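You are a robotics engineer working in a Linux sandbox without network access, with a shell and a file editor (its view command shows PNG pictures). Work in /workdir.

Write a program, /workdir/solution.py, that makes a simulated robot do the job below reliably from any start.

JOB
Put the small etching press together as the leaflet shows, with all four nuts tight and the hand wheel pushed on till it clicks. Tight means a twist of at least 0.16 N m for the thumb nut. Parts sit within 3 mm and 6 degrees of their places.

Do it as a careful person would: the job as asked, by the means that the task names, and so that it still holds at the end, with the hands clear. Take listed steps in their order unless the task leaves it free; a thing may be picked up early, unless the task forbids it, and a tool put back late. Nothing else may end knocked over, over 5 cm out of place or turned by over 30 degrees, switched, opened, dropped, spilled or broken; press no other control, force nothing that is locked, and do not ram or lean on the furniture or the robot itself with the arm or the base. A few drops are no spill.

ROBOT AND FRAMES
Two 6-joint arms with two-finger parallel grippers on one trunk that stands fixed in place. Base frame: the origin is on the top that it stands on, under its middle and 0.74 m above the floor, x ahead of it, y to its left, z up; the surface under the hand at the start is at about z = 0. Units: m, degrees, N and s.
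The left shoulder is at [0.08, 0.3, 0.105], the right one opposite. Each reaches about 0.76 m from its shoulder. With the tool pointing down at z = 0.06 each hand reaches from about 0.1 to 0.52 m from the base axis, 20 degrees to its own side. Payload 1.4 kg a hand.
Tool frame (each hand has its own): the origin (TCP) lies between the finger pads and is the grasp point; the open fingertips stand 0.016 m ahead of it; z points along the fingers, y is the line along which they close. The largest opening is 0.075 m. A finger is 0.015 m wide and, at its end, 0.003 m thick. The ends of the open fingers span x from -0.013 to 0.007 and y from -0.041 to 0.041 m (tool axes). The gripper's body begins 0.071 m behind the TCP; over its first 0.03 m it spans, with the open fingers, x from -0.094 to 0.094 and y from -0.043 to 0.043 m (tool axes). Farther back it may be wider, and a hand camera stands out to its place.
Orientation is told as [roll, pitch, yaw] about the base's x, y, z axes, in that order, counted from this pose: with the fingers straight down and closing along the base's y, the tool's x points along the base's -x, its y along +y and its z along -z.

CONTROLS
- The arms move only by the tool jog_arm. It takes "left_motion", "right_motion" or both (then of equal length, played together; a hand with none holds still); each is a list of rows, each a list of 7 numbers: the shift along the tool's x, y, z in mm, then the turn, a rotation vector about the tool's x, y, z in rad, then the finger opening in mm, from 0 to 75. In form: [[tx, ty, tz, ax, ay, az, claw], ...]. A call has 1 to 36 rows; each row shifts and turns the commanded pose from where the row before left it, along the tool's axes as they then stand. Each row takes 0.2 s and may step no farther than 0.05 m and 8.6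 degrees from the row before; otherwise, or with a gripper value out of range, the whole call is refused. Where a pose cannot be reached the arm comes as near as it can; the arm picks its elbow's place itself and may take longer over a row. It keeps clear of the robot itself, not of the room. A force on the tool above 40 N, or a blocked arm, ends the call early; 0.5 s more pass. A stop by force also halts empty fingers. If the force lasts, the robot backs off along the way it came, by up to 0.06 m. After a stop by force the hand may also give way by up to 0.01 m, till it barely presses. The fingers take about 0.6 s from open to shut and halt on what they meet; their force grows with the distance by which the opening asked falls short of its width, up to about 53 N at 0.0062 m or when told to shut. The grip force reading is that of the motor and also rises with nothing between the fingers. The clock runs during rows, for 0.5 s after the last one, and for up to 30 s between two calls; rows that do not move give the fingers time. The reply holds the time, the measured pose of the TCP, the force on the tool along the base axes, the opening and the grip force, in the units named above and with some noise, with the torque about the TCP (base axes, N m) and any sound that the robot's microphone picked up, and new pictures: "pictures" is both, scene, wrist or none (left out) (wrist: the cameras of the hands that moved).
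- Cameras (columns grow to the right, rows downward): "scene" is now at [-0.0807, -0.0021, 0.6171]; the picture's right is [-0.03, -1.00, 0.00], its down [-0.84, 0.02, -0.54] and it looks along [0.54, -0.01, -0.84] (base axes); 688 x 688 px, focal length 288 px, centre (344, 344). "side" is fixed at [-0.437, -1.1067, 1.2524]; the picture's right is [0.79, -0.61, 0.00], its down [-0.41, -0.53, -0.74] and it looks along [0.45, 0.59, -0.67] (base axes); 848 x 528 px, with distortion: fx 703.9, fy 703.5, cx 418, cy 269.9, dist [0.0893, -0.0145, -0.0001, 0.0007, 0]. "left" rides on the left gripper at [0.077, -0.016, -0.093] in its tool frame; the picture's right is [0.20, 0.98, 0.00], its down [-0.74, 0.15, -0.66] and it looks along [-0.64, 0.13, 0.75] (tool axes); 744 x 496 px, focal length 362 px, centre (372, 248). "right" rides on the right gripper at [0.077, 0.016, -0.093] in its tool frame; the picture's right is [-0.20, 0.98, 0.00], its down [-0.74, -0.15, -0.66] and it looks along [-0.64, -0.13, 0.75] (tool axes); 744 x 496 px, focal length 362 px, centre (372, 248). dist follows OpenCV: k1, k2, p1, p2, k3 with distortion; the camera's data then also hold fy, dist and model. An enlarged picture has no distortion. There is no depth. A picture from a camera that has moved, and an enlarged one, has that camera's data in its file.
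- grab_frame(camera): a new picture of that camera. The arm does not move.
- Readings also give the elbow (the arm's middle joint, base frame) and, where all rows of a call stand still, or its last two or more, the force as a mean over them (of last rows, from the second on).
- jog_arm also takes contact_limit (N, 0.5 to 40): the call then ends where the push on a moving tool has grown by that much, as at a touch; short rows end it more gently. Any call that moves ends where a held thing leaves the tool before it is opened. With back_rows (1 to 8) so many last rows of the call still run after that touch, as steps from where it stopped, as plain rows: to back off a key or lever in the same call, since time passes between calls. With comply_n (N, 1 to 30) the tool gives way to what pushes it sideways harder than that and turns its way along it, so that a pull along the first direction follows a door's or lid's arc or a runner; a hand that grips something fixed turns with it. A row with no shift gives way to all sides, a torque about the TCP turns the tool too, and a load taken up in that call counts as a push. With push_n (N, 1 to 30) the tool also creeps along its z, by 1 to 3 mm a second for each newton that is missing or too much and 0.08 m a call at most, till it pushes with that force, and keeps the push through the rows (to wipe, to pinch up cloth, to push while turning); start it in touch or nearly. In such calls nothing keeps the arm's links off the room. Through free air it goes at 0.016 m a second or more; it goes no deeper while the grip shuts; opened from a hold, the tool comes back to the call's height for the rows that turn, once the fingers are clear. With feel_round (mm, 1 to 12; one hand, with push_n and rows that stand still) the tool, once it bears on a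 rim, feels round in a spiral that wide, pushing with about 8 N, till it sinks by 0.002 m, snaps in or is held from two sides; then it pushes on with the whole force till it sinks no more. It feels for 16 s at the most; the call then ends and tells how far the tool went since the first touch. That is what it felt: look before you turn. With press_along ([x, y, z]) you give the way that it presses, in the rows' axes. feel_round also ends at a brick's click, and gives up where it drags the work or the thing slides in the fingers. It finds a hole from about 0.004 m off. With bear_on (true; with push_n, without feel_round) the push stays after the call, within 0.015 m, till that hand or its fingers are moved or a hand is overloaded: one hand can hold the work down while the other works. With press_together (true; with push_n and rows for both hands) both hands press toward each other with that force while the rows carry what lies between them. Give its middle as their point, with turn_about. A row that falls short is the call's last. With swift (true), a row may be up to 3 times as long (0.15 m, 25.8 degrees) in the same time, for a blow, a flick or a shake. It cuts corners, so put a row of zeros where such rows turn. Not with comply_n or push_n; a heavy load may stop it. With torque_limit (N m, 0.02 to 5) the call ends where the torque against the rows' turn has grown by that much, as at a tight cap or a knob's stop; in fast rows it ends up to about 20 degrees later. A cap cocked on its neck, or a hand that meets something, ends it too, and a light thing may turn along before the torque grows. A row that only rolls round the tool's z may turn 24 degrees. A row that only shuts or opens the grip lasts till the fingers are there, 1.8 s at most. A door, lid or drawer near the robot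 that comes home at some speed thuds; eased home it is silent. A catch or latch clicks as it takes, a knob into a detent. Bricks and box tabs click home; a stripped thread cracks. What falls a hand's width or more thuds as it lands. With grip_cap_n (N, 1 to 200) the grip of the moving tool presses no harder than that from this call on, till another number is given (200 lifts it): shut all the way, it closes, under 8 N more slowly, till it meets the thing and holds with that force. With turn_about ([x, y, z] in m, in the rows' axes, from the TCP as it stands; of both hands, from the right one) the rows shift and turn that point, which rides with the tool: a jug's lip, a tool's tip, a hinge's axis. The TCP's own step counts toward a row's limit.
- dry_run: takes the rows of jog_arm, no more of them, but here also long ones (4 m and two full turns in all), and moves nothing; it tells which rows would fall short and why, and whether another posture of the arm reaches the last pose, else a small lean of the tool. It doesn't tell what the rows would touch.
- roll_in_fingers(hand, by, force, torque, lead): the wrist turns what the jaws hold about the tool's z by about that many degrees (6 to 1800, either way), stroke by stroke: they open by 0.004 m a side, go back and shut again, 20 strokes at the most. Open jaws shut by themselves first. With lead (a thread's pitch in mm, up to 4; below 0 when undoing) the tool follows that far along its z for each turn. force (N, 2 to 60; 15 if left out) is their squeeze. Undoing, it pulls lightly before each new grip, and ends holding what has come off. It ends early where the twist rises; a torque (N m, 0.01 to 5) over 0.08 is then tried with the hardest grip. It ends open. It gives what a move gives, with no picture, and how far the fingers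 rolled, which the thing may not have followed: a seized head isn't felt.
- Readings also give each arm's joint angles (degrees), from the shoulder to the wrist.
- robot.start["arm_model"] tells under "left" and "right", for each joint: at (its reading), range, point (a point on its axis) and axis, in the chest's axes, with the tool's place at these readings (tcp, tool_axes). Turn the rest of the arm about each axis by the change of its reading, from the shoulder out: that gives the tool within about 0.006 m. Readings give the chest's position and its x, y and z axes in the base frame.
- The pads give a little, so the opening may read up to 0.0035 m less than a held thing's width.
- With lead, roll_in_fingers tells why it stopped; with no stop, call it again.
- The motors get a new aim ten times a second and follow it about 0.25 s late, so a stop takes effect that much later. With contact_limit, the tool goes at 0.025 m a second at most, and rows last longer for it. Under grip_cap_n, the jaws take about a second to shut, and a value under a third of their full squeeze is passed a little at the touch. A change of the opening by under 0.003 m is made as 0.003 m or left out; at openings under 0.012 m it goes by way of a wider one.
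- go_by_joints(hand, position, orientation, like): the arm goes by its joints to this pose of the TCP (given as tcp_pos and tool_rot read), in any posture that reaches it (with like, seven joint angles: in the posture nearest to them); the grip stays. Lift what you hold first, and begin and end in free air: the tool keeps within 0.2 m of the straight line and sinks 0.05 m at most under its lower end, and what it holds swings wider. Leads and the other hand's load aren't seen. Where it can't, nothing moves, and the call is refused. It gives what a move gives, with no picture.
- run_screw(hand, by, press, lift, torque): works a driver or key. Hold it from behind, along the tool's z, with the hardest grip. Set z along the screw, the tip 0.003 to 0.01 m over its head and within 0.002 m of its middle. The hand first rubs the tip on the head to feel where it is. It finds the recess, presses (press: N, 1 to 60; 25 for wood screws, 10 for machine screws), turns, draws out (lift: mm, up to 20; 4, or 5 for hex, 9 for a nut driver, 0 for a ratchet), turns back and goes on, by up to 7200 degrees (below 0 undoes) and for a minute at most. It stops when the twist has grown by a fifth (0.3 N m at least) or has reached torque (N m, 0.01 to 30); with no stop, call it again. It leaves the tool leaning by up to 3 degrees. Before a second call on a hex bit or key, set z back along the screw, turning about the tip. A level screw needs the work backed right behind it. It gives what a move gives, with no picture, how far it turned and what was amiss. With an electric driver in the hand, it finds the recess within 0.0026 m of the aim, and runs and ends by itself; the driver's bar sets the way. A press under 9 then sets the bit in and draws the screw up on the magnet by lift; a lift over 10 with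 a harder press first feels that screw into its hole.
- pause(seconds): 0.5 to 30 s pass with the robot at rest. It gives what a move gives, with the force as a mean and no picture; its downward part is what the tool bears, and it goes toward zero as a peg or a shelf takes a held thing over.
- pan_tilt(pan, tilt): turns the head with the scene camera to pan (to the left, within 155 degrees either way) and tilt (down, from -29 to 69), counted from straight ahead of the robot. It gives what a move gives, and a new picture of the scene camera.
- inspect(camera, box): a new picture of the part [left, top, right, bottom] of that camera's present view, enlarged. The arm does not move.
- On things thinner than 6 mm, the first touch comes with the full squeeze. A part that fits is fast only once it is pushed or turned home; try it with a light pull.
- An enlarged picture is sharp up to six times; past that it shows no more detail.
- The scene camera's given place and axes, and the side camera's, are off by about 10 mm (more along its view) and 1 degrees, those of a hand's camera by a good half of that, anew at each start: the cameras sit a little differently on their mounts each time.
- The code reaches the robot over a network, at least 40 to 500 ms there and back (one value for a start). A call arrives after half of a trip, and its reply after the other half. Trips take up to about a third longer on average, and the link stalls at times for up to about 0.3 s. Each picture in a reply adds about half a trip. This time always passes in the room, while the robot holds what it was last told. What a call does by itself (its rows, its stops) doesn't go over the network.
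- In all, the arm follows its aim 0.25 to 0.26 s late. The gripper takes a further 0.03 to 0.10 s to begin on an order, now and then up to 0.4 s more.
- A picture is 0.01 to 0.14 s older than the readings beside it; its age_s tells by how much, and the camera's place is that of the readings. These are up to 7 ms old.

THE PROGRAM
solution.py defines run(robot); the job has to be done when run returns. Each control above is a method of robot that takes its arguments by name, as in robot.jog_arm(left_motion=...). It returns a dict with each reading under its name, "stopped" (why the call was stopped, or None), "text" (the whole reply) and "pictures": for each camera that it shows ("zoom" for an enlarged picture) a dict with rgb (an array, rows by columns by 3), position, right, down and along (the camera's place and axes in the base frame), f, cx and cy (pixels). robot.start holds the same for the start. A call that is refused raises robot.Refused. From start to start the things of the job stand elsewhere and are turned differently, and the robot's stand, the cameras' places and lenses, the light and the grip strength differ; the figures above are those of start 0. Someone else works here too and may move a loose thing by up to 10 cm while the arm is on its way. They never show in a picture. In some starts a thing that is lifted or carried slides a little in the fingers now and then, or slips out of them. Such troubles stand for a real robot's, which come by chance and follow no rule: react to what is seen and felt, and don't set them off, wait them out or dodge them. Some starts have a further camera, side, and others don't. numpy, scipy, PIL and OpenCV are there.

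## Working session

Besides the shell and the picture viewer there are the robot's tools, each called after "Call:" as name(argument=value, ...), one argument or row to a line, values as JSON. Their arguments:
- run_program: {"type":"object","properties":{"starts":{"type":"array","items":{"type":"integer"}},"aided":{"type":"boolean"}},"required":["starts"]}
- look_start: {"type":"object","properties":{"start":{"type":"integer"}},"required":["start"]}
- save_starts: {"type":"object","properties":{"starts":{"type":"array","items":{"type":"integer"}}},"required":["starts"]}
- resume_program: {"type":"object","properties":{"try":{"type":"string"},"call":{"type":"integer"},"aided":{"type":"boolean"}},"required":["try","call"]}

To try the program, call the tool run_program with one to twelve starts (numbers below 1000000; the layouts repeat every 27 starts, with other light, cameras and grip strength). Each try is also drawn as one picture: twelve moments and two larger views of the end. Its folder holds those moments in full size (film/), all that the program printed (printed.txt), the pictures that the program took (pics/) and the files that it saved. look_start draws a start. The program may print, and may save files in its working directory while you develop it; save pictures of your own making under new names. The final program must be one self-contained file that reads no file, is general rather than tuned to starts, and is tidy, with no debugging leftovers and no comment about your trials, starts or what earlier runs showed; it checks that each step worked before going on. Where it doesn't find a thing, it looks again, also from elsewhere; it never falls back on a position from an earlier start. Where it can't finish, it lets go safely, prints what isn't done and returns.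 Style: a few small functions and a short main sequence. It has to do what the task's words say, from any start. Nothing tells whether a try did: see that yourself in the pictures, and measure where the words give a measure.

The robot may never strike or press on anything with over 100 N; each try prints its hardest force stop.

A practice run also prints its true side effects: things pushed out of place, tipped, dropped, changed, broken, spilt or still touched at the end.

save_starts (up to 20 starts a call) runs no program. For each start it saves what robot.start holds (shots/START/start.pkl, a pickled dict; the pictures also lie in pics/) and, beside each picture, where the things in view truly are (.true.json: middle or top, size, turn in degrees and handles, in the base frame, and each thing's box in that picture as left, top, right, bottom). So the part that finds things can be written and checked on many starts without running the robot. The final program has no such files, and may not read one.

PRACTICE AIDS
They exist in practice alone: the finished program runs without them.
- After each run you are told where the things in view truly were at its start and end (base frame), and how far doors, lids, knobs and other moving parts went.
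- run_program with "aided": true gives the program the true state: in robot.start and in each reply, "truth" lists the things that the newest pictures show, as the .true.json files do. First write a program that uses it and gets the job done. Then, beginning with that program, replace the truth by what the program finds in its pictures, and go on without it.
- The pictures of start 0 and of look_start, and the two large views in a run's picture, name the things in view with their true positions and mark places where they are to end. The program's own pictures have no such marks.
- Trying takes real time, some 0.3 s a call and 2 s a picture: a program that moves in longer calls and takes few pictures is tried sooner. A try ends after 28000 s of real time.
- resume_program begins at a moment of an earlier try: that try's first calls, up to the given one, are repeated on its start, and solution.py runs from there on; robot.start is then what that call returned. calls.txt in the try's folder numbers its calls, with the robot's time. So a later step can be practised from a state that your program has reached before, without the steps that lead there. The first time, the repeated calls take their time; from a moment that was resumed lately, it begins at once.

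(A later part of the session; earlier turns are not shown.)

```bash
cd /workdir && cat > /tmp/lay.py <<'EOF'
import json,glob,pickle,sys
import numpy as np
from PIL import Image
ids=[int(a) for a in sys.argv[1:]]
for s in ids:
    th={}
    for f in glob.glob(f'shots/{s}/pics/*.true.json'):
        for t in json.load(open(f))['things']:
            th[(t['name'],tuple(t['centre']))]=t
    st=pickle.load(open(f'shots/{s}/start.pkl','rb'))
    print('== start',s, list(st['pictures'].keys()), st['head pan, tilt'], st['chest position'], st['pictures']['scene']['position'], st['pictures']['scene']['f'], st['pictures']['left']['f'], st['pictures']['right']['f'])
    for k in sorted(th):
        t=th[k]
        print('   ',t['name'][:14].ljust(14),t['centre'],t.get('size'),t.get('yaw'),t.get('tilt'))
EOF
python3 /tmp/lay.py 1 2 3 4 5 6
python3 - <<'EOF'
import pickle, numpy as np
from PIL import Image
ims=[]
for s in range(1,13):
    st=pickle.load(open(f'/workdir/shots/{s}/start.pkl','rb'))
    im=Image.fromarray(st['pictures']['scene']['rgb']).crop((94,180,594,430)).resize((650,325),Image.LANCZOS)
    ims.append(np.array(im))
Image.fromarray(np.vstack([np.hstack(ims[i:i+3]) for i in range(0,12,3)])).save('/tmp/m.png')
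EOF
```

```text
== start 1 ['scene', 'right', 'left', 'side'] [-9.1, 59.3] [-0.0001, -0.0001, 0.1051] [-0.0858 -0.0119  0.6164] 290.8 362.5 362.5
    bearing bar    [0.375, -0.22, 0.016] [0.074, 0.016, 0.019] -90.0 0
    bearing bar    [0.44, -0.22, 0.016] [0.074, 0.016, 0.019] -90.0 0
    bed plate      [0.444, 0.276, 0.016] [0.2, 0.056, 0.006] -87.0 0
    felt pad       [0.295, -0.24, 0.015] [0.11, 0.052, 0.004] -90.0 0
    fern print tea [0.614, 0.422, 0.029] None None None
    fittings tray  [0.365, -0.28, 0.008] [0.255, 0.25, 0.016] -90.0 0
    hand wheel     [0.303, -0.384, 0.02] [0.056, 0.056, 0.029] -105.0 0
    lower roller   [0.327, 0.2, 0.019] [0.028, 0.028, 0.102] -87.0 90
    press frame    [0.375, 0.021, 0.05] [0.2, 0.11, 0.1] -160.0 0
    roller tray    [0.369, 0.272, 0.007] [0.255, 0.25, 0.013] -87.0 0
    thumb nut      [0.319, -0.504, 0.007] [0.023, 0.023, 0.014] 127.0 0
    thumb nut      [0.367, -0.446, 0.007] [0.023, 0.023, 0.014] -96.0 0
    thumb nut      [0.394, -0.352, 0.012] [0.023, 0.023, 0.014] 70.0 0
    thumb nut      [0.411, -0.307, 0.012] [0.023, 0.023, 0.014] -94.0 0
    top roller     [0.314, 0.275, 0.019] [0.028, 0.028, 0.121] -87.0 90
    yellow t-shirt [0.603, -0.421, 0.032] None None None
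== start 2 ['scene', 'right', 'left', 'side'] [-5.2, 56.2] [0.0002, 0.0001, 0.1049] [-0.0811 -0.0072  0.6205] 281.7 362.5 362.5
    bearing bar    [0.375, -0.22, 0.016] [0.074, 0.016, 0.019] -90.0 0
    bearing bar    [0.44, -0.22, 0.016] [0.074, 0.016, 0.019] -90.0 0
    bed plate      [0.443, 0.253, 0.016] [0.2, 0.056, 0.006] -87.0 0
    felt pad       [0.295, -0.24, 0.015] [0.11, 0.052, 0.004] -90.0 0
    fern print tea [0.614, 0.422, 0.029] None None None
    fittings tray  [0.365, -0.28, 0.008] [0.255, 0.25, 0.016] -90.0 0
    hand wheel     [0.186, -0.281, 0.015] [0.056, 0.056, 0.029] 138.0 0
    lower roller   [0.327, 0.176, 0.019] [0.028, 0.028, 0.102] -87.0 90
    press frame    [0.415, -0.025, 0.05] [0.2, 0.11, 0.1] -117.0 0
    roller tray    [0.368, 0.249, 0.007] [0.255, 0.25, 0.013] -87.0 0
    thumb nut      [0.347, -0.445, 0.007] [0.023, 0.023, 0.014] -149.0 0
    thumb nut      [0.379, -0.302, 0.012] [0.023, 0.023, 0.014] -19.0 0
    thumb nut      [0.407, -0.43, 0.007] [0.023, 0.023, 0.014] -1.0 0
    thumb nut      [0.46, -0.47, 0.007] [0.023, 0.023, 0.014] -155.0 0
    top roller     [0.313, 0.251, 0.019] [0.028, 0.028, 0.121] -87.0 90
    yellow t-shirt [0.603, -0.421, 0.032] None None None
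== start 3 ['scene', 'right', 'left', 'side'] [-9.3, 49.5] [0.0, 0.0001, 0.1049] [-0.0739 -0.0142  0.6303] 318.1 362.5 362.5
    bearing bar    [0.375, -0.22, 0.016] [0.074, 0.016, 0.019] -90.0 0
    bearing bar    [0.44, -0.22, 0.016] [0.074, 0.016, 0.019] -90.0 0
    bed plate      [0.445, 0.249, 0.016] [0.2, 0.056, 0.006] -91.0 0
    felt pad       [0.295, -0.24, 0.015] [0.11, 0.052, 0.004] -90.0 0
    fern print tea [0.614, 0.422, 0.029] None None None
    fittings tray  [0.365, -0.28, 0.008] [0.255, 0.25, 0.016] -90.0 0
    hand wheel     [0.3, -0.36, 0.02] [0.056, 0.056, 0.029] -90.0 0
    lower roller   [0.324, 0.181, 0.019] [0.028, 0.028, 0.102] -91.0 90
    press frame    [0.38, 0.016, 0.05] [0.2, 0.11, 0.1] -17.0 0
    roller tray    [0.37, 0.25, 0.007] [0.255, 0.25, 0.013] -91.0 0
    thumb nut      [0.226, -0.4, 0.007] [0.023, 0.023, 0.014] -119.0 0
    thumb nut      [0.239, -0.479, 0.007] [0.023, 0.023, 0.014] 70.0 0
    thumb nut      [0.359, -0.416, 0.009] [0.023, 0.023, 0.014] -20.0 32
    thumb nut      [0.362, -0.301, 0.012] [0.023, 0.023, 0.014] -78.0 0
    top roller     [0.316, 0.256, 0.019] [0.028, 0.028, 0.121] -91.0 90
    yellow t-shirt [0.603, -0.421, 0.032] None None None
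== start 4 ['scene', 'right', 'left', 'side'] [-9.6, 47.3] [0.0001, -0.0, 0.1052] [-0.0716 -0.015   0.6338] 266.8 362.5 362.5
    bearing bar    [0.375, -0.27, 0.016] [0.074, 0.016, 0.019] -90.0 0
    bearing bar    [0.44, -0.27, 0.016] [0.074, 0.016, 0.019] -90.0 0
    bed plate      [0.442, 0.209, 0.016] [0.2, 0.056, 0.006] -89.0 0
    felt pad       [0.295, -0.29, 0.015] [0.11, 0.052, 0.004] -90.0 0
    fern print tea [0.614, 0.372, 0.029] None None None
    fittings tray  [0.365, -0.33, 0.008] [0.255, 0.25, 0.016] -90.0 0
    hand wheel     [0.208, -0.394, 0.015] [0.056, 0.056, 0.029] 135.0 0
    lower roller   [0.323, 0.137, 0.019] [0.028, 0.028, 0.102] -89.0 90
    press frame    [0.353, -0.067, 0.05] [0.2, 0.11, 0.1] 136.0 0
    press leaflet  [0.618, -0.082, 0.133] [0.42, 0.193, 0.265] -89.0 0
    roller tray    [0.367, 0.208, 0.007] [0.255, 0.25, 0.013] -89.0 0
    thumb nut      [0.315, -0.446, 0.013] [0.023, 0.023, 0.014] 15.0 9
    thumb nut      [0.328, -0.494, 0.007] [0.023, 0.023, 0.014] 146.0 0
    thumb nut      [0.355, -0.4, 0.012] [0.023, 0.023, 0.014] -112.0 0
    thumb nut      [0.372, -0.551, 0.007] [0.023, 0.023, 0.014] 41.0 0
    top roller     [0.312, 0.212, 0.019] [0.028, 0.028, 0.121] -89.0 90
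== start 5 ['scene', 'right', 'left', 'side'] [-9.6, 53.7] [0.0002, 0.0001, 0.1048] [-0.0789 -0.0137  0.624 ] 320.7 362.5 362.5
    bearing bar    [0.38, -0.225, 0.016] [0.074, 0.016, 0.019] -91.0 0
    bearing bar    [0.445, -0.226, 0.016] [0.074, 0.016, 0.019] -91.0 0
    bed plate      [0.445, 0.216, 0.016] [0.2, 0.056, 0.006] -91.0 0
    felt pad       [0.299, -0.244, 0.015] [0.11, 0.052, 0.004] -91.0 0
    fern print tea [0.614, 0.422, 0.029] None None None
    fittings tray  [0.369, -0.285, 0.008] [0.255, 0.25, 0.016] -91.0 0
    hand wheel     [0.179, -0.305, 0.015] [0.056, 0.056, 0.029] -83.0 0
    lower roller   [0.323, 0.15, 0.019] [0.028, 0.028, 0.102] -91.0 90
    press frame    [0.355, -0.047, 0.05] [0.2, 0.11, 0.1] -168.0 0
    roller tray    [0.37, 0.218, 0.007] [0.255, 0.25, 0.013] -91.0 0
    thumb nut      [0.209, -0.411, 0.007] [0.023, 0.023, 0.014] 141.0 0
    thumb nut      [0.294, -0.497, 0.007] [0.023, 0.023, 0.014] 143.0 0
    thumb nut      [0.364, -0.367, 0.012] [0.023, 0.023, 0.014] -105.0 0
    thumb nut      [0.398, -0.448, 0.007] [0.023, 0.023, 0.014] -117.0 0
    top roller     [0.315, 0.225, 0.019] [0.028, 0.028, 0.121] -91.0 90
    yellow t-shirt [0.603, -0.421, 0.032] None None None
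== start 6 ['scene', 'right', 'left', 'side'] [-6.7, 56.9] [0.0001, 0.0, 0.105] [-0.0823 -0.0092  0.6196] 308.6 362.5 362.5
    bearing bar    [0.375, -0.22, 0.016] [0.074, 0.016, 0.019] -90.0 0
    bearing bar    [0.44, -0.22, 0.016] [0.074, 0.016, 0.019] -90.0 0
    bed plate      [0.44, 0.26, 0.016] [0.2, 0.056, 0.006] -90.0 0
    felt pad       [0.295, -0.24, 0.015] [0.11, 0.052, 0.004] -90.0 0
    fern print tea [0.614, 0.422, 0.029] None None None
    fittings tray  [0.365, -0.28, 0.008] [0.255, 0.25, 0.016] -90.0 0
    hand wheel     [0.3, -0.36, 0.02] [0.056, 0.056, 0.029] -90.0 0
    lower roller   [0.32, 0.19, 0.019] [0.028, 0.028, 0.102] -90.0 90
    press frame    [0.348, -0.015, 0.05] [0.2, 0.11, 0.1] -84.0 0
    roller tray    [0.365, 0.26, 0.007] [0.255, 0.25, 0.013] -90.0 0
    thumb nut      [0.215, -0.398, 0.007] [0.023, 0.023, 0.014] -41.0 0
    thumb nut      [0.265, -0.434, 0.007] [0.023, 0.023, 0.014] 114.0 0
    thumb nut      [0.358, -0.468, 0.007] [0.023, 0.023, 0.014] 157.0 0
    thumb nut      [0.415, -0.433, 0.007] [0.023, 0.023, 0.014] 61.0 0
    top roller     [0.31, 0.265, 0.019] [0.028, 0.028, 0.121] -90.0 90
    yellow t-shirt [0.603, -0.421, 0.032] None None None
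```

View /tmp/m.png

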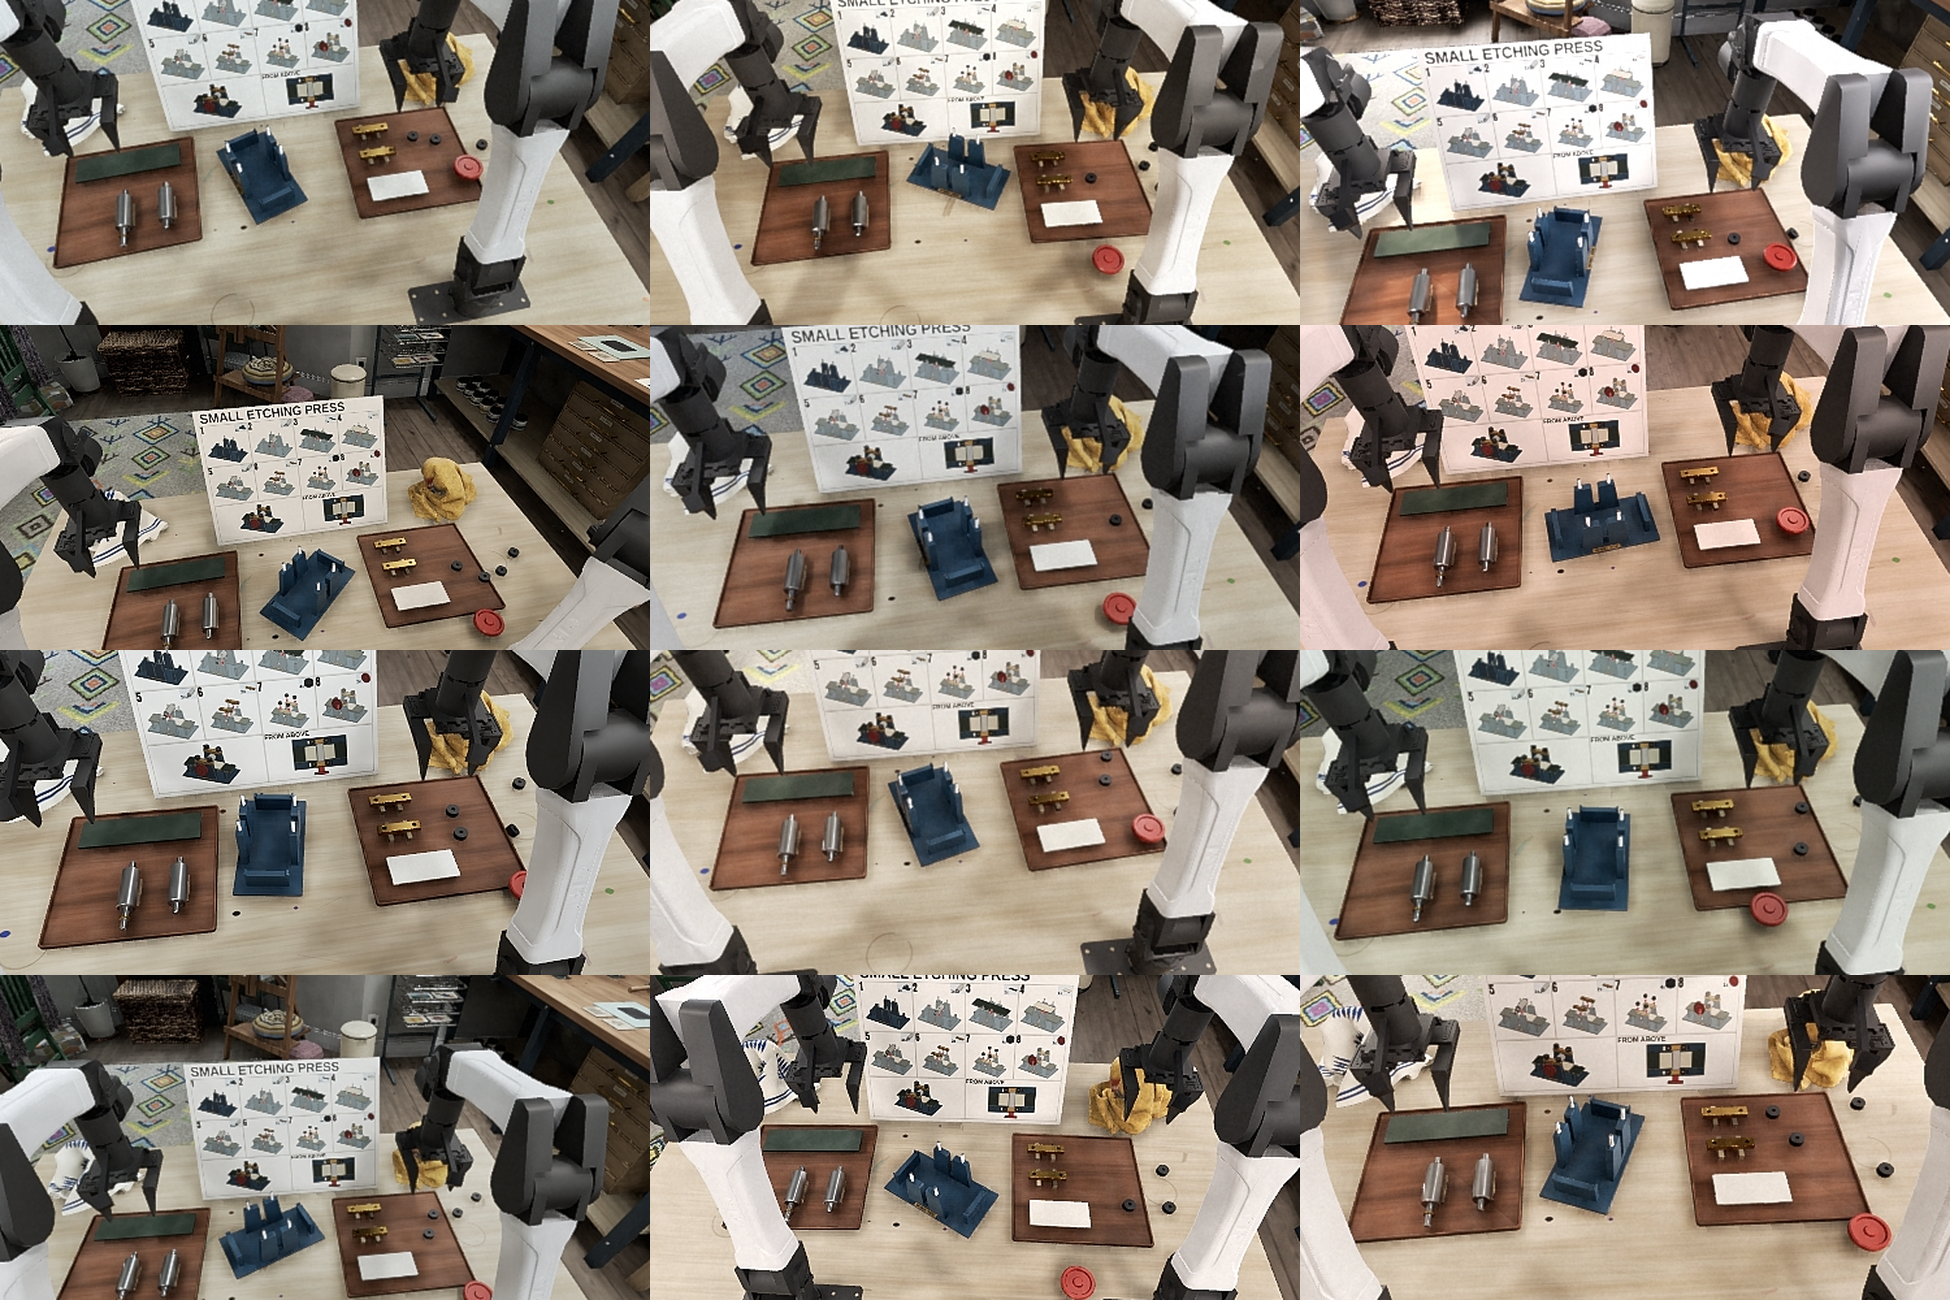

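```bash
cd /workdir && mkdir -p dev && cat > dev/lay.py <<'EOF'
import json,glob,pickle,sys
ids=[int(a) for a in sys.argv[1:]]
for s in ids:
    th={}
    for f in glob.glob(f'/workdir/shots/{s}/pics/*.true.json'):
        for t in json.load(open(f))['things']:
            th[(t['name'],tuple(t['centre']))]=t
    g=lambda n:[ (t['centre'][:2],t.get('yaw') if n!='thumb nut' else '',t.get('tilt') or '') for k,t in sorted(th.items()) if k[0]==n]
    print(s,'F',g('press frame'),'W',g('hand wheel'),'L',g('press leaflet'),'N',[(a,c) if c else a for a,b,c in g('thumb nut')])
EOF
python3 dev/lay.py 0 1 2 3 4 5 6 7 8 9 10 11 12 13 | tr -d "' "
```

```text
0F[([0.338,0.038],-142.0,)]W[([0.259,-0.312],-92.0,)]L[]N[[0.355,-0.453],([0.4,-0.367],30),[0.466,-0.269],[0.475,-0.396]]
1F[([0.375,0.021],-160.0,)]W[([0.303,-0.384],-105.0,)]L[]N[[0.319,-0.504],[0.367,-0.446],[0.394,-0.352],[0.411,-0.307]]
2F[([0.415,-0.025],-117.0,)]W[([0.186,-0.281],138.0,)]L[]N[[0.347,-0.445],[0.379,-0.302],[0.407,-0.43],[0.46,-0.47]]
3F[([0.38,0.016],-17.0,)]W[([0.3,-0.36],-90.0,)]L[]N[[0.226,-0.4],[0.239,-0.479],([0.359,-0.416],32),[0.362,-0.301]]
4F[([0.353,-0.067],136.0,)]W[([0.208,-0.394],135.0,)]L[([0.618,-0.082],-89.0,)]N[([0.315,-0.446],9),[0.328,-0.494],[0.355,-0.4],[0.372,-0.551]]
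5F[([0.355,-0.047],-168.0,)]W[([0.179,-0.305],-83.0,)]L[]N[[0.209,-0.411],[0.294,-0.497],[0.364,-0.367],[0.398,-0.448]]
6F[([0.348,-0.015],-84.0,)]W[([0.3,-0.36],-90.0,)]L[]N[[0.215,-0.398],[0.265,-0.434],[0.358,-0.468],[0.415,-0.433]]
7F[([0.384,-0.003],171.0,)]W[([0.228,-0.387],18.0,)]L[]N[([0.347,-0.416],32),[0.352,-0.324],[0.404,-0.327],[0.454,-0.476]]
8F[([0.363,0.016],17.0,)]W[([0.279,-0.36],18.0,)]L[]N[[0.321,-0.443],[0.405,-0.321],[0.424,-0.473],[0.466,-0.339]]
9F[([0.358,-0.005],172.0,)]W[([0.222,-0.259],-7.0,)]L[]N[[0.215,-0.454],[0.335,-0.352],[0.425,-0.384],[0.435,-0.501]]
10F[([0.391,0.037],114.0,)]W[([0.211,-0.341],-50.0,)]L[]N[[0.363,-0.298],[0.414,-0.325],[0.417,-0.384],[0.459,-0.447]]
11F[([0.288,0.086],-120.0,)]W[([0.112,-0.16],-136.0,)]L[([0.566,0.054],-89.0,)]N[[0.169,-0.343],[0.27,-0.273],[0.271,-0.35],[0.357,-0.356]]
12F[([0.377,0.046],160.0,)]W[([0.21,-0.336],54.0,)]L[]N[[0.322,-0.402],[0.384,-0.279],[0.443,-0.253],[0.459,-0.402]]
13F[([0.358,0.009],179.0,)]W[([0.299,-0.385],-30.0,)]L[]N[[0.277,-0.471],[0.412,-0.327],[0.418,-0.485],[0.462,-0.392]]
```

```bash
cd /workdir
cat > solution.py <<'EOF'
import pickle, sys, os, time, numpy as np
from scipy.spatial.transform import Rotation as Rot
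R0=np.diag([-1.,1,-1])
def pose(r,h):
    return np.array(r[h+'_tcp_pos']), Rot.from_euler('xyz',r[h+'_tool_rot'],degrees=True).as_matrix()@R0
def run(robot):
    print(os.getcwd(), os.path.exists('/workdir/dev/lay.py'), os.cpu_count())
    h='left'
    def show(tag,r):
        print(tag, r['clock'], r[h+'_tcp_pos'], r[h+'_tool_rot'], r[h+'_ft_force'], r[h+'_width'], r[h+'_grasp_force'], r['stopped'], round(time.time()-t0,1))
    t0=time.time()
    show('start',robot.start)
    for i in range(3):
        r=robot.jog_arm(left_motion=[[0,0,0,0,0,0,75]]); show('zero',r)
    print(r['text'])
    r=robot.jog_arm(left_motion=[[0,0,-20,0,0,0,75]]*3); show('up60',r)
    for i in range(2):
        r=robot.jog_arm(left_motion=[[0,0,0,0,0,0,75]]); show('zero',r)
    for ax in range(3):
        for sg in (1,-1):
            for i in range(6):
                row=[0,0,0,0,0,0,75]; row[ax]=2*sg
                r=robot.jog_arm(left_motion=[row]); show(f'ax{ax} {2*sg}',r)
    r=robot.dry_run(left_motion=[[0,-300,0,0,0,0,75]]); print(r['text'])
    r=robot.dry_run(left_motion=[[-300,-300,0,0,0,0,75]]); print(r['text'], r.keys())
EOF
```

```text
(no output)
```

Call:
run_program(
  starts=[0],
)

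```text
start 0: the program ran to its end; ended at 41 s after 44 calls; force stops 0; side effects: none; picture: runs/003_start0/film.png
truly, at the start (base frame, m): press frame middle [0.338, 0.038, 0.05], turned -142.0 degrees; lower roller middle [0.325, 0.25, 0.019], turned -93.0 degrees; bed plate middle [0.449, 0.314, 0.016], turned -93.0 degrees; felt pad middle [0.295, -0.19, 0.015], turned -90.0 degrees; top roller middle [0.32, 0.325, 0.019], turned -93.0 degrees; bearing bar middle [0.375, -0.17, 0.016], turned -90.0 degrees; bearing bar middle [0.44, -0.17, 0.016], turned -90.0 degrees; thumb nut middle [0.475, -0.396, 0.007], turned -137.0 degrees; thumb nut middle [0.355, -0.453, 0.007], turned 162.0 degrees; thumb nut middle [0.466, -0.269, 0.012], turned -141.0 degrees; thumb nut middle [0.4, -0.367, 0.009], turned 139.0 degrees; hand wheel middle [0.259, -0.312, 0.02], turned -92.0 degrees; roller tray middle [0.374, 0.318, 0.007], turned -93.0 degrees; fittings tray middle [0.365, -0.23, 0.008], turned -90.0 degrees; yellow t-shirt middle [0.603, -0.371, 0.032], its own corners (two of the hem, then the upper outer ends) [[0.524, -0.375, 0.001], [0.596, -0.367, 0.001], [0.652, -0.469, 0.001], [0.548, -0.294, 0.001]], the middle of its top edge [0.687, -0.393, 0.005], 21% lying open; fern print tea towel middle [0.614, 0.472, 0.029], its own corners [[0.506, 0.504, 0.001], [0.582, 0.408, 0.001], [0.649, 0.411, 0.001], [0.599, 0.562, 0.001]], 22% lying open
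truly, at the end (base frame, m): press frame middle [0.338, 0.038, 0.05], turned -142.0 degrees; lower roller middle [0.325, 0.25, 0.019], turned -93.0 degrees; bed plate middle [0.449, 0.314, 0.016], turned -93.0 degrees; felt pad middle [0.295, -0.19, 0.015], turned -90.0 degrees; top roller middle [0.32, 0.325, 0.019], turned -93.0 degrees; bearing bar middle [0.375, -0.17, 0.016], turned -90.0 degrees; bearing bar middle [0.44, -0.17, 0.016], turned -90.0 degrees; thumb nut middle [0.475, -0.396, 0.007], turned -137.0 degrees; thumb nut middle [0.355, -0.453, 0.007], turned 162.0 degrees; thumb nut middle [0.466, -0.269, 0.012], turned -141.0 degrees; thumb nut middle [0.4, -0.367, 0.009], turned 139.0 degrees; hand wheel middle [0.259, -0.312, 0.02], turned -92.0 degrees; fittings tray middle [0.365, -0.23, 0.008], turned -90.0 degrees; roller tray middle [0.374, 0.318, 0.007], turned -93.0 degrees; yellow t-shirt middle [0.603, -0.371, 0.032], its own corners (two of the hem, then the upper outer ends) [[0.524, -0.375, 0.001], [0.596, -0.367, 0.001], [0.652, -0.469, 0.001], [0.548, -0.294, 0.001]], the middle of its top edge [0.687, -0.393, 0.005], 21% lying open; fern print tea towel middle [0.614, 0.472, 0.029], its own corners [[0.506, 0.504, 0.001], [0.582, 0.408, 0.001], [0.649, 0.411, 0.001], [0.599, 0.562, 0.001]], 22% lying open
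0.9, 0.3] [-10.2, -0.6, -5.5] 0.0752 0.0 None 18.7
ax1 2 21.5 [0.3972, 0.2956, 0.1554] [-1.2, -0.9, 0.3] [-9.5, -1.3, -5.2] 0.0752 0.1 None 19.6
ax1 2 22.6 [0.3972, 0.2982, 0.1553] [-1.2, -1.0, 0.4] [-8.5, -1.3, -4.1] 0.0752 0.1 None 20.5
ax1 2 23.5 [0.397, 0.2993, 0.1552] [-1.2, -0.9, 0.3] [-9.8, -1.5, -5.4] 0.0752 0.2 None 21.8
ax1 -2 24.5 [0.3971, 0.2997, 0.1552] [-1.2, -0.9, 0.3] [-10.4, -0.9, -5.7] 0.0752 0.1 None 22.6
ax1 -2 25.5 [0.3973, 0.2992, 0.1552] [-1.2, -1.0, 0.2] [-7.9, -0.6, -4.2] 0.0752 0.0 None 23.7
ax1 -2 26.4 [0.3974, 0.2982, 0.1553] [-1.2, -1.0, 0.0] [-10.6, 0.3, -6.2] 0.0752 0.1 None 24.5
ax1 -2 27.4 [0.3975, 0.2979, 0.1553] [-1.2, -1.0, 0.0] [-9.7, 0.8, -5.7] 0.0752 0.2 None 25.4
ax1 -2 28.4 [0.3974, 0.2966, 0.1554] [-1.2, -1.0, 0.0] [-10.4, 0.9, -5.8] 0.0752 0.0 None 26.3
ax1 -2 29.3 [0.3978, 0.2948, 0.1555] [-1.2, -1.0, 0.0] [-7.7, 1.7, -3.3] 0.0752 0.1 None 27.7
ax2 2 30.3 [0.3981, 0.2944, 0.1554] [-1.2, -1.1, 0.1] [-4.3, 0.8, -2.2] 0.0752 0.1 None 28.6
ax2 2 31.2 [0.3983, 0.2942, 0.1554] [-1.2, -1.2, 0.1] [0.1, 1.6, 1.4] 0.0752 0.1 None 29.5
ax2 2 32.2 [0.3969, 0.2941, 0.1535] [-1.2, -0.7, 0.1] [4.0, 1.2, 4.1] 0.0752 0.2 None 30.4
ax2 2 33.2 [0.3954, 0.294, 0.1517] [-1.2, -0.3, 0.1] [2.6, 0.5, 4.0] 0.0752 0.0 None 31.2
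ax2 2 34.1 [0.3955, 0.2941, 0.1493] [-1.2, -0.2, 0.1] [3.2, 1.4, 3.5] 0.0752 0.0 None 32.1
ax2 2 35.1 [0.3956, 0.294, 0.1467] [-1.2, -0.1, 0.1] [3.3, 0.8, 4.3] 0.0752 0.0 None 33.5
ax2 -2 36.0 [0.3958, 0.2939, 0.1466] [-1.2, -0.1, 0.1] [-1.9, 2.5, -0.2] 0.0752 0.0 None 34.4
ax2 -2 37.0 [0.3957, 0.2938, 0.1467] [-1.2, -0.1, 0.0] [-2.8, 1.5, -0.7] 0.0752 0.0 None 35.3
ax2 -2 38.0 [0.3953, 0.2936, 0.1468] [-1.2, 0.0, 0.1] [-7.9, 1.2, -4.9] 0.0752 0.0 None 36.1
ax2 -2 38.9 [0.3961, 0.2938, 0.148] [-1.2, -0.2, 0.1] [-8.2, 1.3, -5.3] 0.0752 0.1 None 37.0
ax2 -2 39.9 [0.3971, 0.2936, 0.1503] [-1.2, -0.5, 0.1] [-8.6, 1.3, -5.2] 0.0752 0.2 None 37.9
ax2 -2 40.9 [0.3965, 0.2936, 0.1518] [-1.2, -0.5, 0.1] [-8.2, 1.9, -5.8] 0.0752 0.0 None 39.3
left hand would fall short: row 1 (row 1: joint 4 at its end (1 is at the shoulder); short by 0.24 m and 0.0 degrees; no clear posture reaches the last pose from here; it does with the tool turned by [-11.0, -11.0, 0.0] degrees about the base axes)
left hand would fall short: row 1 (row 1: joint 4 at its end (1 is at the shoulder); short by 0.413 m and 0.0 degrees; no clear posture reaches the last pose from here) dict_keys(['stopped', 'text', 'left hand would fall short', 'pictures'])
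```

```bash
cd /workdir && cat runs/002_start0/printed.txt
```

```text
cat: runs/002_start0/printed.txt: No such file or directory
```

```bash
cd /workdir && ls runs && head -48 runs/003_start0/printed.txt | cut -c1-200
```

```text
001_start0
003_start0
/workdir/runs/003_start0 True 2
start 0.0 [0.3992, 0.2919, 0.1149] [-1.2, 0.0, 0.2] [-0.5, 0.5, -0.2] 0.0752 0.0 None 0.0
zero 0.9 [0.3993, 0.2915, 0.1148] [-1.2, 0.0, 0.1] [0.5, 0.2, 0.3] 0.0752 0.0 None 0.6
zero 1.9 [0.3993, 0.2915, 0.1148] [-1.2, 0.0, 0.1] [-0.1, -0.7, 0.7] 0.0752 0.0 None 1.3
zero 2.8 [0.3993, 0.2915, 0.1148] [-1.2, 0.0, 0.1] [0.8, 0.3, -0.3] 0.0752 0.0 None 2.0
clock: 2.8
left_tcp_pos: [0.3993, 0.2915, 0.1148]
left_tool_rot: [-1.2, 0.0, 0.1]
left_ft_force: [0.8, 0.3, -0.3]
left_mean force: [0.01, -0.34, -0.07]
left_moment: [0.01, -0.03, 0.02]
left_width: 0.0752
left_grasp_force: 0.0
left_joint angles: [0.7, 24.9, 0.0, 76.4, 78.7, 88.8, 0.9]
left_elbow: [0.1911, 0.2979, 0.3439]
right_tcp_pos: [0.3991, -0.2931, 0.1228]
right_tool_rot: [1.0, 0.5, -0.5]
right_ft_force: [0.8, -0.1, -0.3]
right_mean force: [-0.01, 0.1, -0.07]
right_moment: [-0.02, 0.0, -0.02]
right_width: 0.0752
right_grasp_force: 0.1
right_joint angles: [0.5, 25.5, 0.0, 73.9, 81.1, 88.9, 1.0]
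right_elbow: [0.194, -0.2988, 0.343]
left joints allow a turn about the tool's z of: [120.0, -120.0]
chest position: [-0.0001, -0.0001, 0.105]
chest axes: [[1.0, 0.0, 0.0], [0.0, 1.0, 0.0], [0.0, 0.0, 1.0]]
head pan, tilt: [-1.5, 57.2]
up60 4.2 [0.3993, 0.292, 0.1541] [-1.2, -1.1, 0.2] [-8.9, 0.5, -5.1] 0.0752 0.1 None 3.0
zero 5.1 [0.3986, 0.2919, 0.1541] [-1.2, -0.9, 0.2] [-9.7, -0.6, -4.6] 0.0752 0.0 None 3.7
zero 6.1 [0.3987, 0.292, 0.1542] [-1.2, -0.9, 0.2] [-9.0, -0.9, -4.9] 0.0752 0.2 None 4.7
ax0 2 7.1 [0.3988, 0.2916, 0.1543] [-1.2, -1.0, 0.2] [-4.3, 0.3, -2.1] 0.0752 0.1 None 5.4
ax0 2 8.0 [0.3987, 0.2914, 0.1544] [-1.2, -1.0, 0.1] [-0.6, 0.5, 0.1] 0.0752 0.1 None 6.1
ax0 2 9.0 [0.3986, 0.2914, 0.1545] [-1.2, -1.0, 0.1] [4.6, -0.8, 3.3] 0.0752 0.2 None 6.9
ax0 2 9.9 [0.3973, 0.2913, 0.1529] [-1.2, -0.6, 0.1] [7.6, -0.3, 3.6] 0.0752 0.0 None 7.8
ax0 2 10.9 [0.3926, 0.2908, 0.1483] [-1.2, 0.6, 0.0] [9.2, 0.6, 4.4] 0.0752 0.0 None 8.7
ax0 2 11.9 [0.3909, 0.2909, 0.1476] [-1.2, 0.9, 0.1] [11.5, -0.1, 4.0] 0.0752 0.1 None 10.0
ax0 -2 12.8 [0.3905, 0.2911, 0.1476] [-1.2, 1.0, 0.1] [5.8, 0.1, 0.9] 0.0752 0.1 None 10.9
ax0 -2 13.8 [0.3904, 0.2911, 0.1476] [-1.2, 1.0, 0.1] [1.6, -0.7, -1.4] 0.0752 0.0 None 11.8
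ax0 -2 14.8 [0.3903, 0.2911, 0.1476] [-1.2, 1.1, 0.1] [-4.8, -0.2, -4.1] 0.0752 0.1 None 12.8
ax0 -2 15.7 [0.3922, 0.2912, 0.1496] [-1.2, 0.5, 0.1] [-6.8, 0.4, -5.3] 0.0752 0.2 None 13.7
ax0 -2 16.7 [0.3945, 0.291, 0.1524] [-1.2, -0.2, 0.1] [-8.8, 0.7, -5.9] 0.0752 0.1 None 14.6
ax0 -2 17.6 [0.3969, 0.2917, 0.1545] [-1.2, -0.9, 0.2] [-10.5, 0.6, -5.3] 0.0752 0.0 None 16.0
ax1 2 18.6 [0.3972, 0.2922, 0.1549] [-1.2, -0.9, 0.2] [-10.3, -0.9, -5.8] 0.0752 0.2 None 16.9
ax1 2 19.6 [0.3972, 0.2926, 0.1549] [-1.2, -0.9, 0.2] [-10.5, -0.3, -5.6] 0.0752 0.1 None 17.8
ax1 2 20.5 [0.3972, 0.294, 0.155] [-1.2, -0.9, 0.3] [-10.2, -0.6, -5.5] 0.0752 0.0 None 18.7
ax1 2 21.5 [0.3972, 0.2956, 0.1554] [-1.2, -0.9, 0.3] [-9.5, -1.3, -5.2] 0.0752 0.1 None 19.6
ax1 2 22.6 [0.3972, 0.2982, 0.1553] [-1.2, -1.0, 0.4] [-8.5, -1.3, -4.1] 0.0752 0.1 None 20.5
```

```bash
cd /workdir
cat > dev/kin.py <<'EOF'
import numpy as np, pickle
from scipy.spatial.transform import Rotation as Rot
DOWN=np.diag([-1.,1,-1])
J6=[0,1,3,4,5,6]
def T(R=np.eye(3),p=(0,0,0)):
    M=np.eye(4); M[:3,:3]=R; M[:3,3]=p; return M
def rv(v): return Rot.from_rotvec(v).as_matrix()
def lg(R): return Rot.from_matrix(R).as_rotvec()
def eul(r,p,y): return Rot.from_euler('xyz',[r,p,y],degrees=True).as_matrix()
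inv=np.linalg.inv
def read_pose(r,h): return T(eul(*r[h+'_tool_rot'])@DOWN, r[h+'_tcp_pos'])
def read_q(r,h): return np.radians(r[h+'_joint angles'])[J6]
class Kin:
    def __init__(s,start,h):
        m=start['arm_model'][h]; c=np.array(start['chest position'])
        s.q0=np.radians(m['at'])[J6]; s.lim=np.radians(m['range'])[J6]
        s.pt=np.array(m['point'])[J6]+c; s.ax=np.array(m['axis'])[J6]; s.ax/=np.linalg.norm(s.ax,axis=1)[:,None]
        s.T0=T(Rot.from_matrix(np.array(m['tool_axes']).T).as_matrix(),np.array(m['tcp'])+c)
    def fk(s,q,jac=False):
        M=np.eye(4); A=[];P=[]
        Rs=rv(s.ax*(q-s.q0)[:,None])
        for R,a,p in zip(Rs,s.ax,s.pt):
            A.append(M[:3,:3]@a); P.append(M[:3,:3]@p+M[:3,3])
            M=M@T(R,p-R@p)
        M=M@s.T0
        if not jac: return M
        A=np.array(A);P=np.array(P)
        return M,np.vstack([np.cross(A,M[:3,3]-P).T,A.T])
    def ik(s,G,q=None):
        q=(s.q0 if q is None else q).copy()
        for i in range(60):
            M,J=s.fk(q,True)
            e=np.r_[G[:3,3]-M[:3,3],lg(G[:3,:3]@M[:3,:3].T)]
            if np.abs(e).max()<1e-7: break
            d=J.T@np.linalg.solve(J@J.T+1e-6*np.eye(6),e)
            q+=d*min(1,0.3/np.abs(d).max())
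        return q
    def margin(s,q): return np.degrees(np.minimum(q-s.lim[:,0],s.lim[:,1]-q))
class Log:
    def __init__(s,robot):
        s.r=robot; s.start=robot.start; s.Refused=robot.Refused; s.f=open('log.pkl','wb'); s.n=0; s.put('start',{},robot.start)
    def put(s,name,kw,r):
        r=dict(r); r['pictures']={k:{a:b for a,b in v.items() if a!='rgb'} for k,v in r.get('pictures',{}).items()}
        pickle.dump((s.n,name,kw,r),s.f); s.f.flush()
        if r.get('truth'): s.truth=r['truth']
    def __getattr__(s,name):
        def f(**kw):
            r=getattr(s.r,name)(**kw); s.n+=1; s.put(name,kw,r); return r
        return f
def load_log(d):
    out=[]
    with open(d+'/log.pkl','rb') as f:
        while True:
            try: out.append(pickle.load(f))
            except EOFError: return out
EOF
python3 - <<'EOF'
import sys; sys.path.insert(0,'/workdir/dev')
from kin import *
st=pickle.load(open('/workdir/shots/0/start.pkl','rb'))
K=Kin(st,'right')
print(np.round(inv(K.fk(K.q0))@read_pose(st,'right'),4))
for yaw in (0,60,90,115):
  out=[]
  for r in np.arange(0.1,0.52,0.04):
    zs=[z for z in np.arange(0,0.22,0.005) if K.margin(K.ik(T(eul(0,0,yaw)@DOWN,[0.06+r,-0.3,z])))[:5].min()>1]
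    out.append((round(float(r),2),round(float(max(zs)),3) if zs else None))
  print(yaw,out)
for s in range(14):
    st=pickle.load(open(f'/workdir/shots/{s}/start.pkl','rb'))
    print(s,st['left_tcp_pos'],st['right_tcp_pos'],st['right_tool_rot'],np.round((K.fk(Kin(st,'right').q0)[:3,3]-st['right_tcp_pos'])*1e3,1), 'side' in st['pictures'])
EOF
```

```text
[[ 1.e+00 -1.e-04 -1.e-04 -1.e-04]
 [ 1.e-04  1.e+00 -3.e-04  1.e-04]
 [ 1.e-04  3.e-04  1.e+00 -1.e-04]
 [ 0.e+00  0.e+00  0.e+00  1.e+00]]
0 [(0.1, 0.145), (0.14, 0.16), (0.18, 0.17), (0.22, 0.175), (0.26, 0.17), (0.3, 0.16), (0.34, 0.145), (0.38, 0.12), (0.42, 0.085), (0.46, 0.025), (0.5, None)]
60 [(0.1, 0.135), (0.14, 0.155), (0.18, 0.165), (0.22, 0.17), (0.26, 0.175), (0.3, 0.165), (0.34, 0.155), (0.38, 0.135), (0.42, 0.105), (0.46, 0.06), (0.5, None)]
90 [(0.1, 0.12), (0.14, 0.145), (0.18, 0.16), (0.22, 0.17), (0.26, 0.175), (0.3, 0.17), (0.34, 0.16), (0.38, 0.145), (0.42, 0.125), (0.46, 0.09), (0.5, 0.03)]
115 [(0.1, 0.105), (0.14, 0.135), (0.18, 0.155), (0.22, 0.165), (0.26, 0.17), (0.3, 0.175), (0.34, 0.165), (0.38, 0.155), (0.42, 0.135), (0.46, 0.105), (0.5, 0.06)]
0 [0.3992, 0.2919, 0.1149] [0.399, -0.2934, 0.1228] [1.0, 0.5, -0.5] [-0.1 -0.1 -0.1] True
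1 [0.3995, 0.2921, 0.1187] [0.3988, -0.2924, 0.1248] [1.2, 0.3, -0.5] [-0.1  0.  -0.1] True
2 [0.3994, 0.2912, 0.1059] [0.4007, -0.2925, 0.122] [1.3, 0.4, -0.5] [-0.3 -0.1 -0.2] True
3 [0.3998, 0.2915, 0.1157] [0.3993, -0.2917, 0.1225] [1.2, 0.6, -0.3] [-0.1 -0.1 -0. ] True
4 [0.3988, 0.2919, 0.1153] [0.1875, -0.6294, 0.1165] [0.2, 0.5, -1.3] [-0.  -0.3 -0.1] True
5 [0.3988, 0.2919, 0.1159] [0.4002, -0.2923, 0.1222] [1.3, 0.3, -0.7] [ 0.  -0.2 -0. ] True
6 [0.3997, 0.2923, 0.1144] [0.4014, -0.2928, 0.1225] [1.0, 0.1, -0.4] [-0.  0. -0.] True
7 [0.3991, 0.2921, 0.1151] [0.4003, -0.2919, 0.1223] [1.1, 0.4, -0.5] [-0.1 -0.2 -0.1] True
8 [0.3991, 0.2921, 0.1154] [0.4, -0.2918, 0.1225] [1.2, 0.3, -0.6] [-0.  -0.3  0. ] True
9 [0.3986, 0.2921, 0.1157] [0.3988, -0.2926, 0.1228] [0.9, 0.6, -0.3] [-0.2 -0.2 -0.2] True
10 [0.399, 0.2916, 0.1143] [0.4005, -0.2931, 0.1221] [0.9, 0.3, -0.3] [ 0.1 -0.3  0.2] True
11 [0.399, 0.2914, 0.1156] [0.3991, -0.2932, 0.1222] [1.0, 0.6, -0.3] [-0.  -0.1 -0. ] True
12 [0.3985, 0.2926, 0.1165] [0.4002, -0.2931, 0.1227] [1.2, 0.2, 0.6] [-0.2 -0.2  0. ] True
13 [0.4005, 0.2931, 0.1154] [0.3995, -0.294, 0.1222] [0.9, 0.5, -0.6] [ 0.1 -0.  -0. ] True
```

```bash
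cd /workdir && cat >> dev/kin.py <<'EOF'
class Raw:
    """open-loop command tracking for experiments"""
    def __init__(s,robot,h):
        s.r=robot; s.h=h; s.K=Kin(pickle.load(open('/workdir/shots/0/start.pkl','rb')),h); s.cmd=read_pose(robot.start,h); s.claw=75; s.last=robot.start
    def rows(s,G,step=0.02,ang=0.1):
        D=inv(s.cmd)@G; v=lg(D[:3,:3]); n=int(max(1,np.ceil(max(np.linalg.norm(D[:3,3])/step,np.linalg.norm(v)/ang))))
        out=[]; P=np.eye(4)
        for i in range(1,n+1):
            N=T(rv(v*i/n),D[:3,3]*i/n); d=inv(P)@N; P=N
            out.append([float(x) for x in np.r_[d[:3,3]*1e3,lg(d[:3,:3]),s.claw]])
        s.cmd=G.copy(); return out
    def go(s,G,step=0.02,ang=0.1,**kw):
        rows=s.rows(G,step,ang)
        for i in range(0,len(rows),36):
            s.last=s.r.jog_arm(**{s.h+'_motion':rows[i:i+36]},**kw)
            if s.last['stopped']: print('STOP',s.last['stopped']); break
        return s.last
    def grip(s,w,**kw):
        s.claw=w; s.last=s.r.jog_arm(**{s.h+'_motion':[[0,0,0,0,0,0,w]]},**kw); return s.last
    def show(s,tag=''):
        r=s.last;h=s.h; print(tag,r[h+'_tcp_pos'],r[h+'_tool_rot'],r[h+'_ft_force'],r[h+'_width'],r[h+'_grasp_force'],r['stopped'] or '')
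EOF
cat > solution.py <<'EOF'
import sys; sys.path.insert(0,'/workdir/dev')
from kin import *
def run(robot):
    robot=Log(robot); L,R=Raw(robot,'left'),Raw(robot,'right')
    rng=np.random.default_rng(0)
    def both(GL,GR):
        a,b=L.rows(GL),R.rows(GR); n=max(len(a),len(b)); z=[[0,0,0,0,0,0,75]]
        return robot.jog_arm(left_motion=a+z*(n-len(a)),right_motion=b+z*(n-len(b)))
    for pl,pr in (([0.3,0.15,0.13],[0.3,-0.15,0.12]),([0.25,0.33,0.09],[0.42,-0.35,0.08])):
        base=[A.K.ik(T(DOWN,p)) for A,p in ((L,pl),(R,pr))]
        both(L.K.fk(base[0]),R.K.fk(base[1]))
        d=np.zeros((2,6)); v=np.ones((2,6))
        for i in range(60):
            v=np.where(rng.random((2,6))<0.2,-v,v); v=np.where(np.abs(d)>2.5,-np.sign(d),v)
            d+=v*rng.random((2,6))*np.array([.8,.8,.8,1.5,1.5,1.5])
            both(L.K.fk(base[0]+np.radians(d[0])),R.K.fk(base[1]+np.radians(d[1])))
            if i%20==19:
                for t in (1,4,10): robot.pause(seconds=t)
EOF
```

```text
(no output)
```

Call:
run_program(
  starts=[0],
  aided=true,
)

```text
start 0: the program ran to its end; ended at 228 s after 140 calls; force stops 0; side effects: none; picture: runs/004_start0/film.png
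truly, at the start (base frame, m): press frame middle [0.338, 0.038, 0.05], turned -142.0 degrees; lower roller middle [0.325, 0.25, 0.019], turned -93.0 degrees; bed plate middle [0.449, 0.314, 0.016], turned -93.0 degrees; felt pad middle [0.295, -0.19, 0.015], turned -90.0 degrees; top roller middle [0.32, 0.325, 0.019], turned -93.0 degrees; bearing bar middle [0.375, -0.17, 0.016], turned -90.0 degrees; bearing bar middle [0.44, -0.17, 0.016], turned -90.0 degrees; thumb nut middle [0.475, -0.396, 0.007], turned -137.0 degrees; thumb nut middle [0.355, -0.453, 0.007], turned 162.0 degrees; thumb nut middle [0.466, -0.269, 0.012], turned -141.0 degrees; thumb nut middle [0.4, -0.367, 0.009], turned 139.0 degrees; hand wheel middle [0.259, -0.312, 0.02], turned -92.0 degrees; roller tray middle [0.374, 0.318, 0.007], turned -93.0 degrees; fittings tray middle [0.365, -0.23, 0.008], turned -90.0 degrees; yellow t-shirt middle [0.603, -0.371, 0.032], its own corners (two of the hem, then the upper outer ends) [[0.524, -0.375, 0.001], [0.596, -0.367, 0.001], [0.652, -0.469, 0.001], [0.548, -0.294, 0.001]], the middle of its top edge [0.687, -0.393, 0.005], 21% lying open; fern print tea towel middle [0.614, 0.472, 0.029], its own corners [[0.506, 0.504, 0.001], [0.582, 0.408, 0.001], [0.649, 0.411, 0.001], [0.599, 0.562, 0.001]], 22% lying open
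truly, at the end (base frame, m): press frame middle [0.338, 0.038, 0.05], turned -142.0 degrees; lower roller middle [0.325, 0.25, 0.019], turned -93.0 degrees; bed plate middle [0.449, 0.314, 0.016], turned -93.0 degrees; felt pad middle [0.295, -0.19, 0.015], turned -90.0 degrees; top roller middle [0.32, 0.325, 0.019], turned -93.0 degrees; bearing bar middle [0.375, -0.17, 0.016], turned -90.0 degrees; bearing bar middle [0.44, -0.17, 0.016], turned -90.0 degrees; thumb nut middle [0.475, -0.396, 0.007], turned -137.0 degrees; thumb nut middle [0.355, -0.453, 0.007], turned 162.0 degrees; thumb nut middle [0.466, -0.269, 0.012], turned -141.0 degrees; thumb nut middle [0.4, -0.367, 0.009], turned 139.0 degrees; hand wheel middle [0.259, -0.312, 0.02], turned -92.0 degrees; roller tray middle [0.374, 0.318, 0.007], turned -93.0 degrees; fittings tray middle [0.365, -0.23, 0.008], turned -90.0 degrees; yellow t-shirt middle [0.603, -0.371, 0.032], its own corners (two of the hem, then the upper outer ends) [[0.524, -0.375, 0.001], [0.596, -0.367, 0.001], [0.652, -0.469, 0.001], [0.548, -0.294, 0.001]], the middle of its top edge [0.687, -0.393, 0.005], 21% lying open; gift tray middle [0.325, -0.37, -0.185], turned -90.0 degrees
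```

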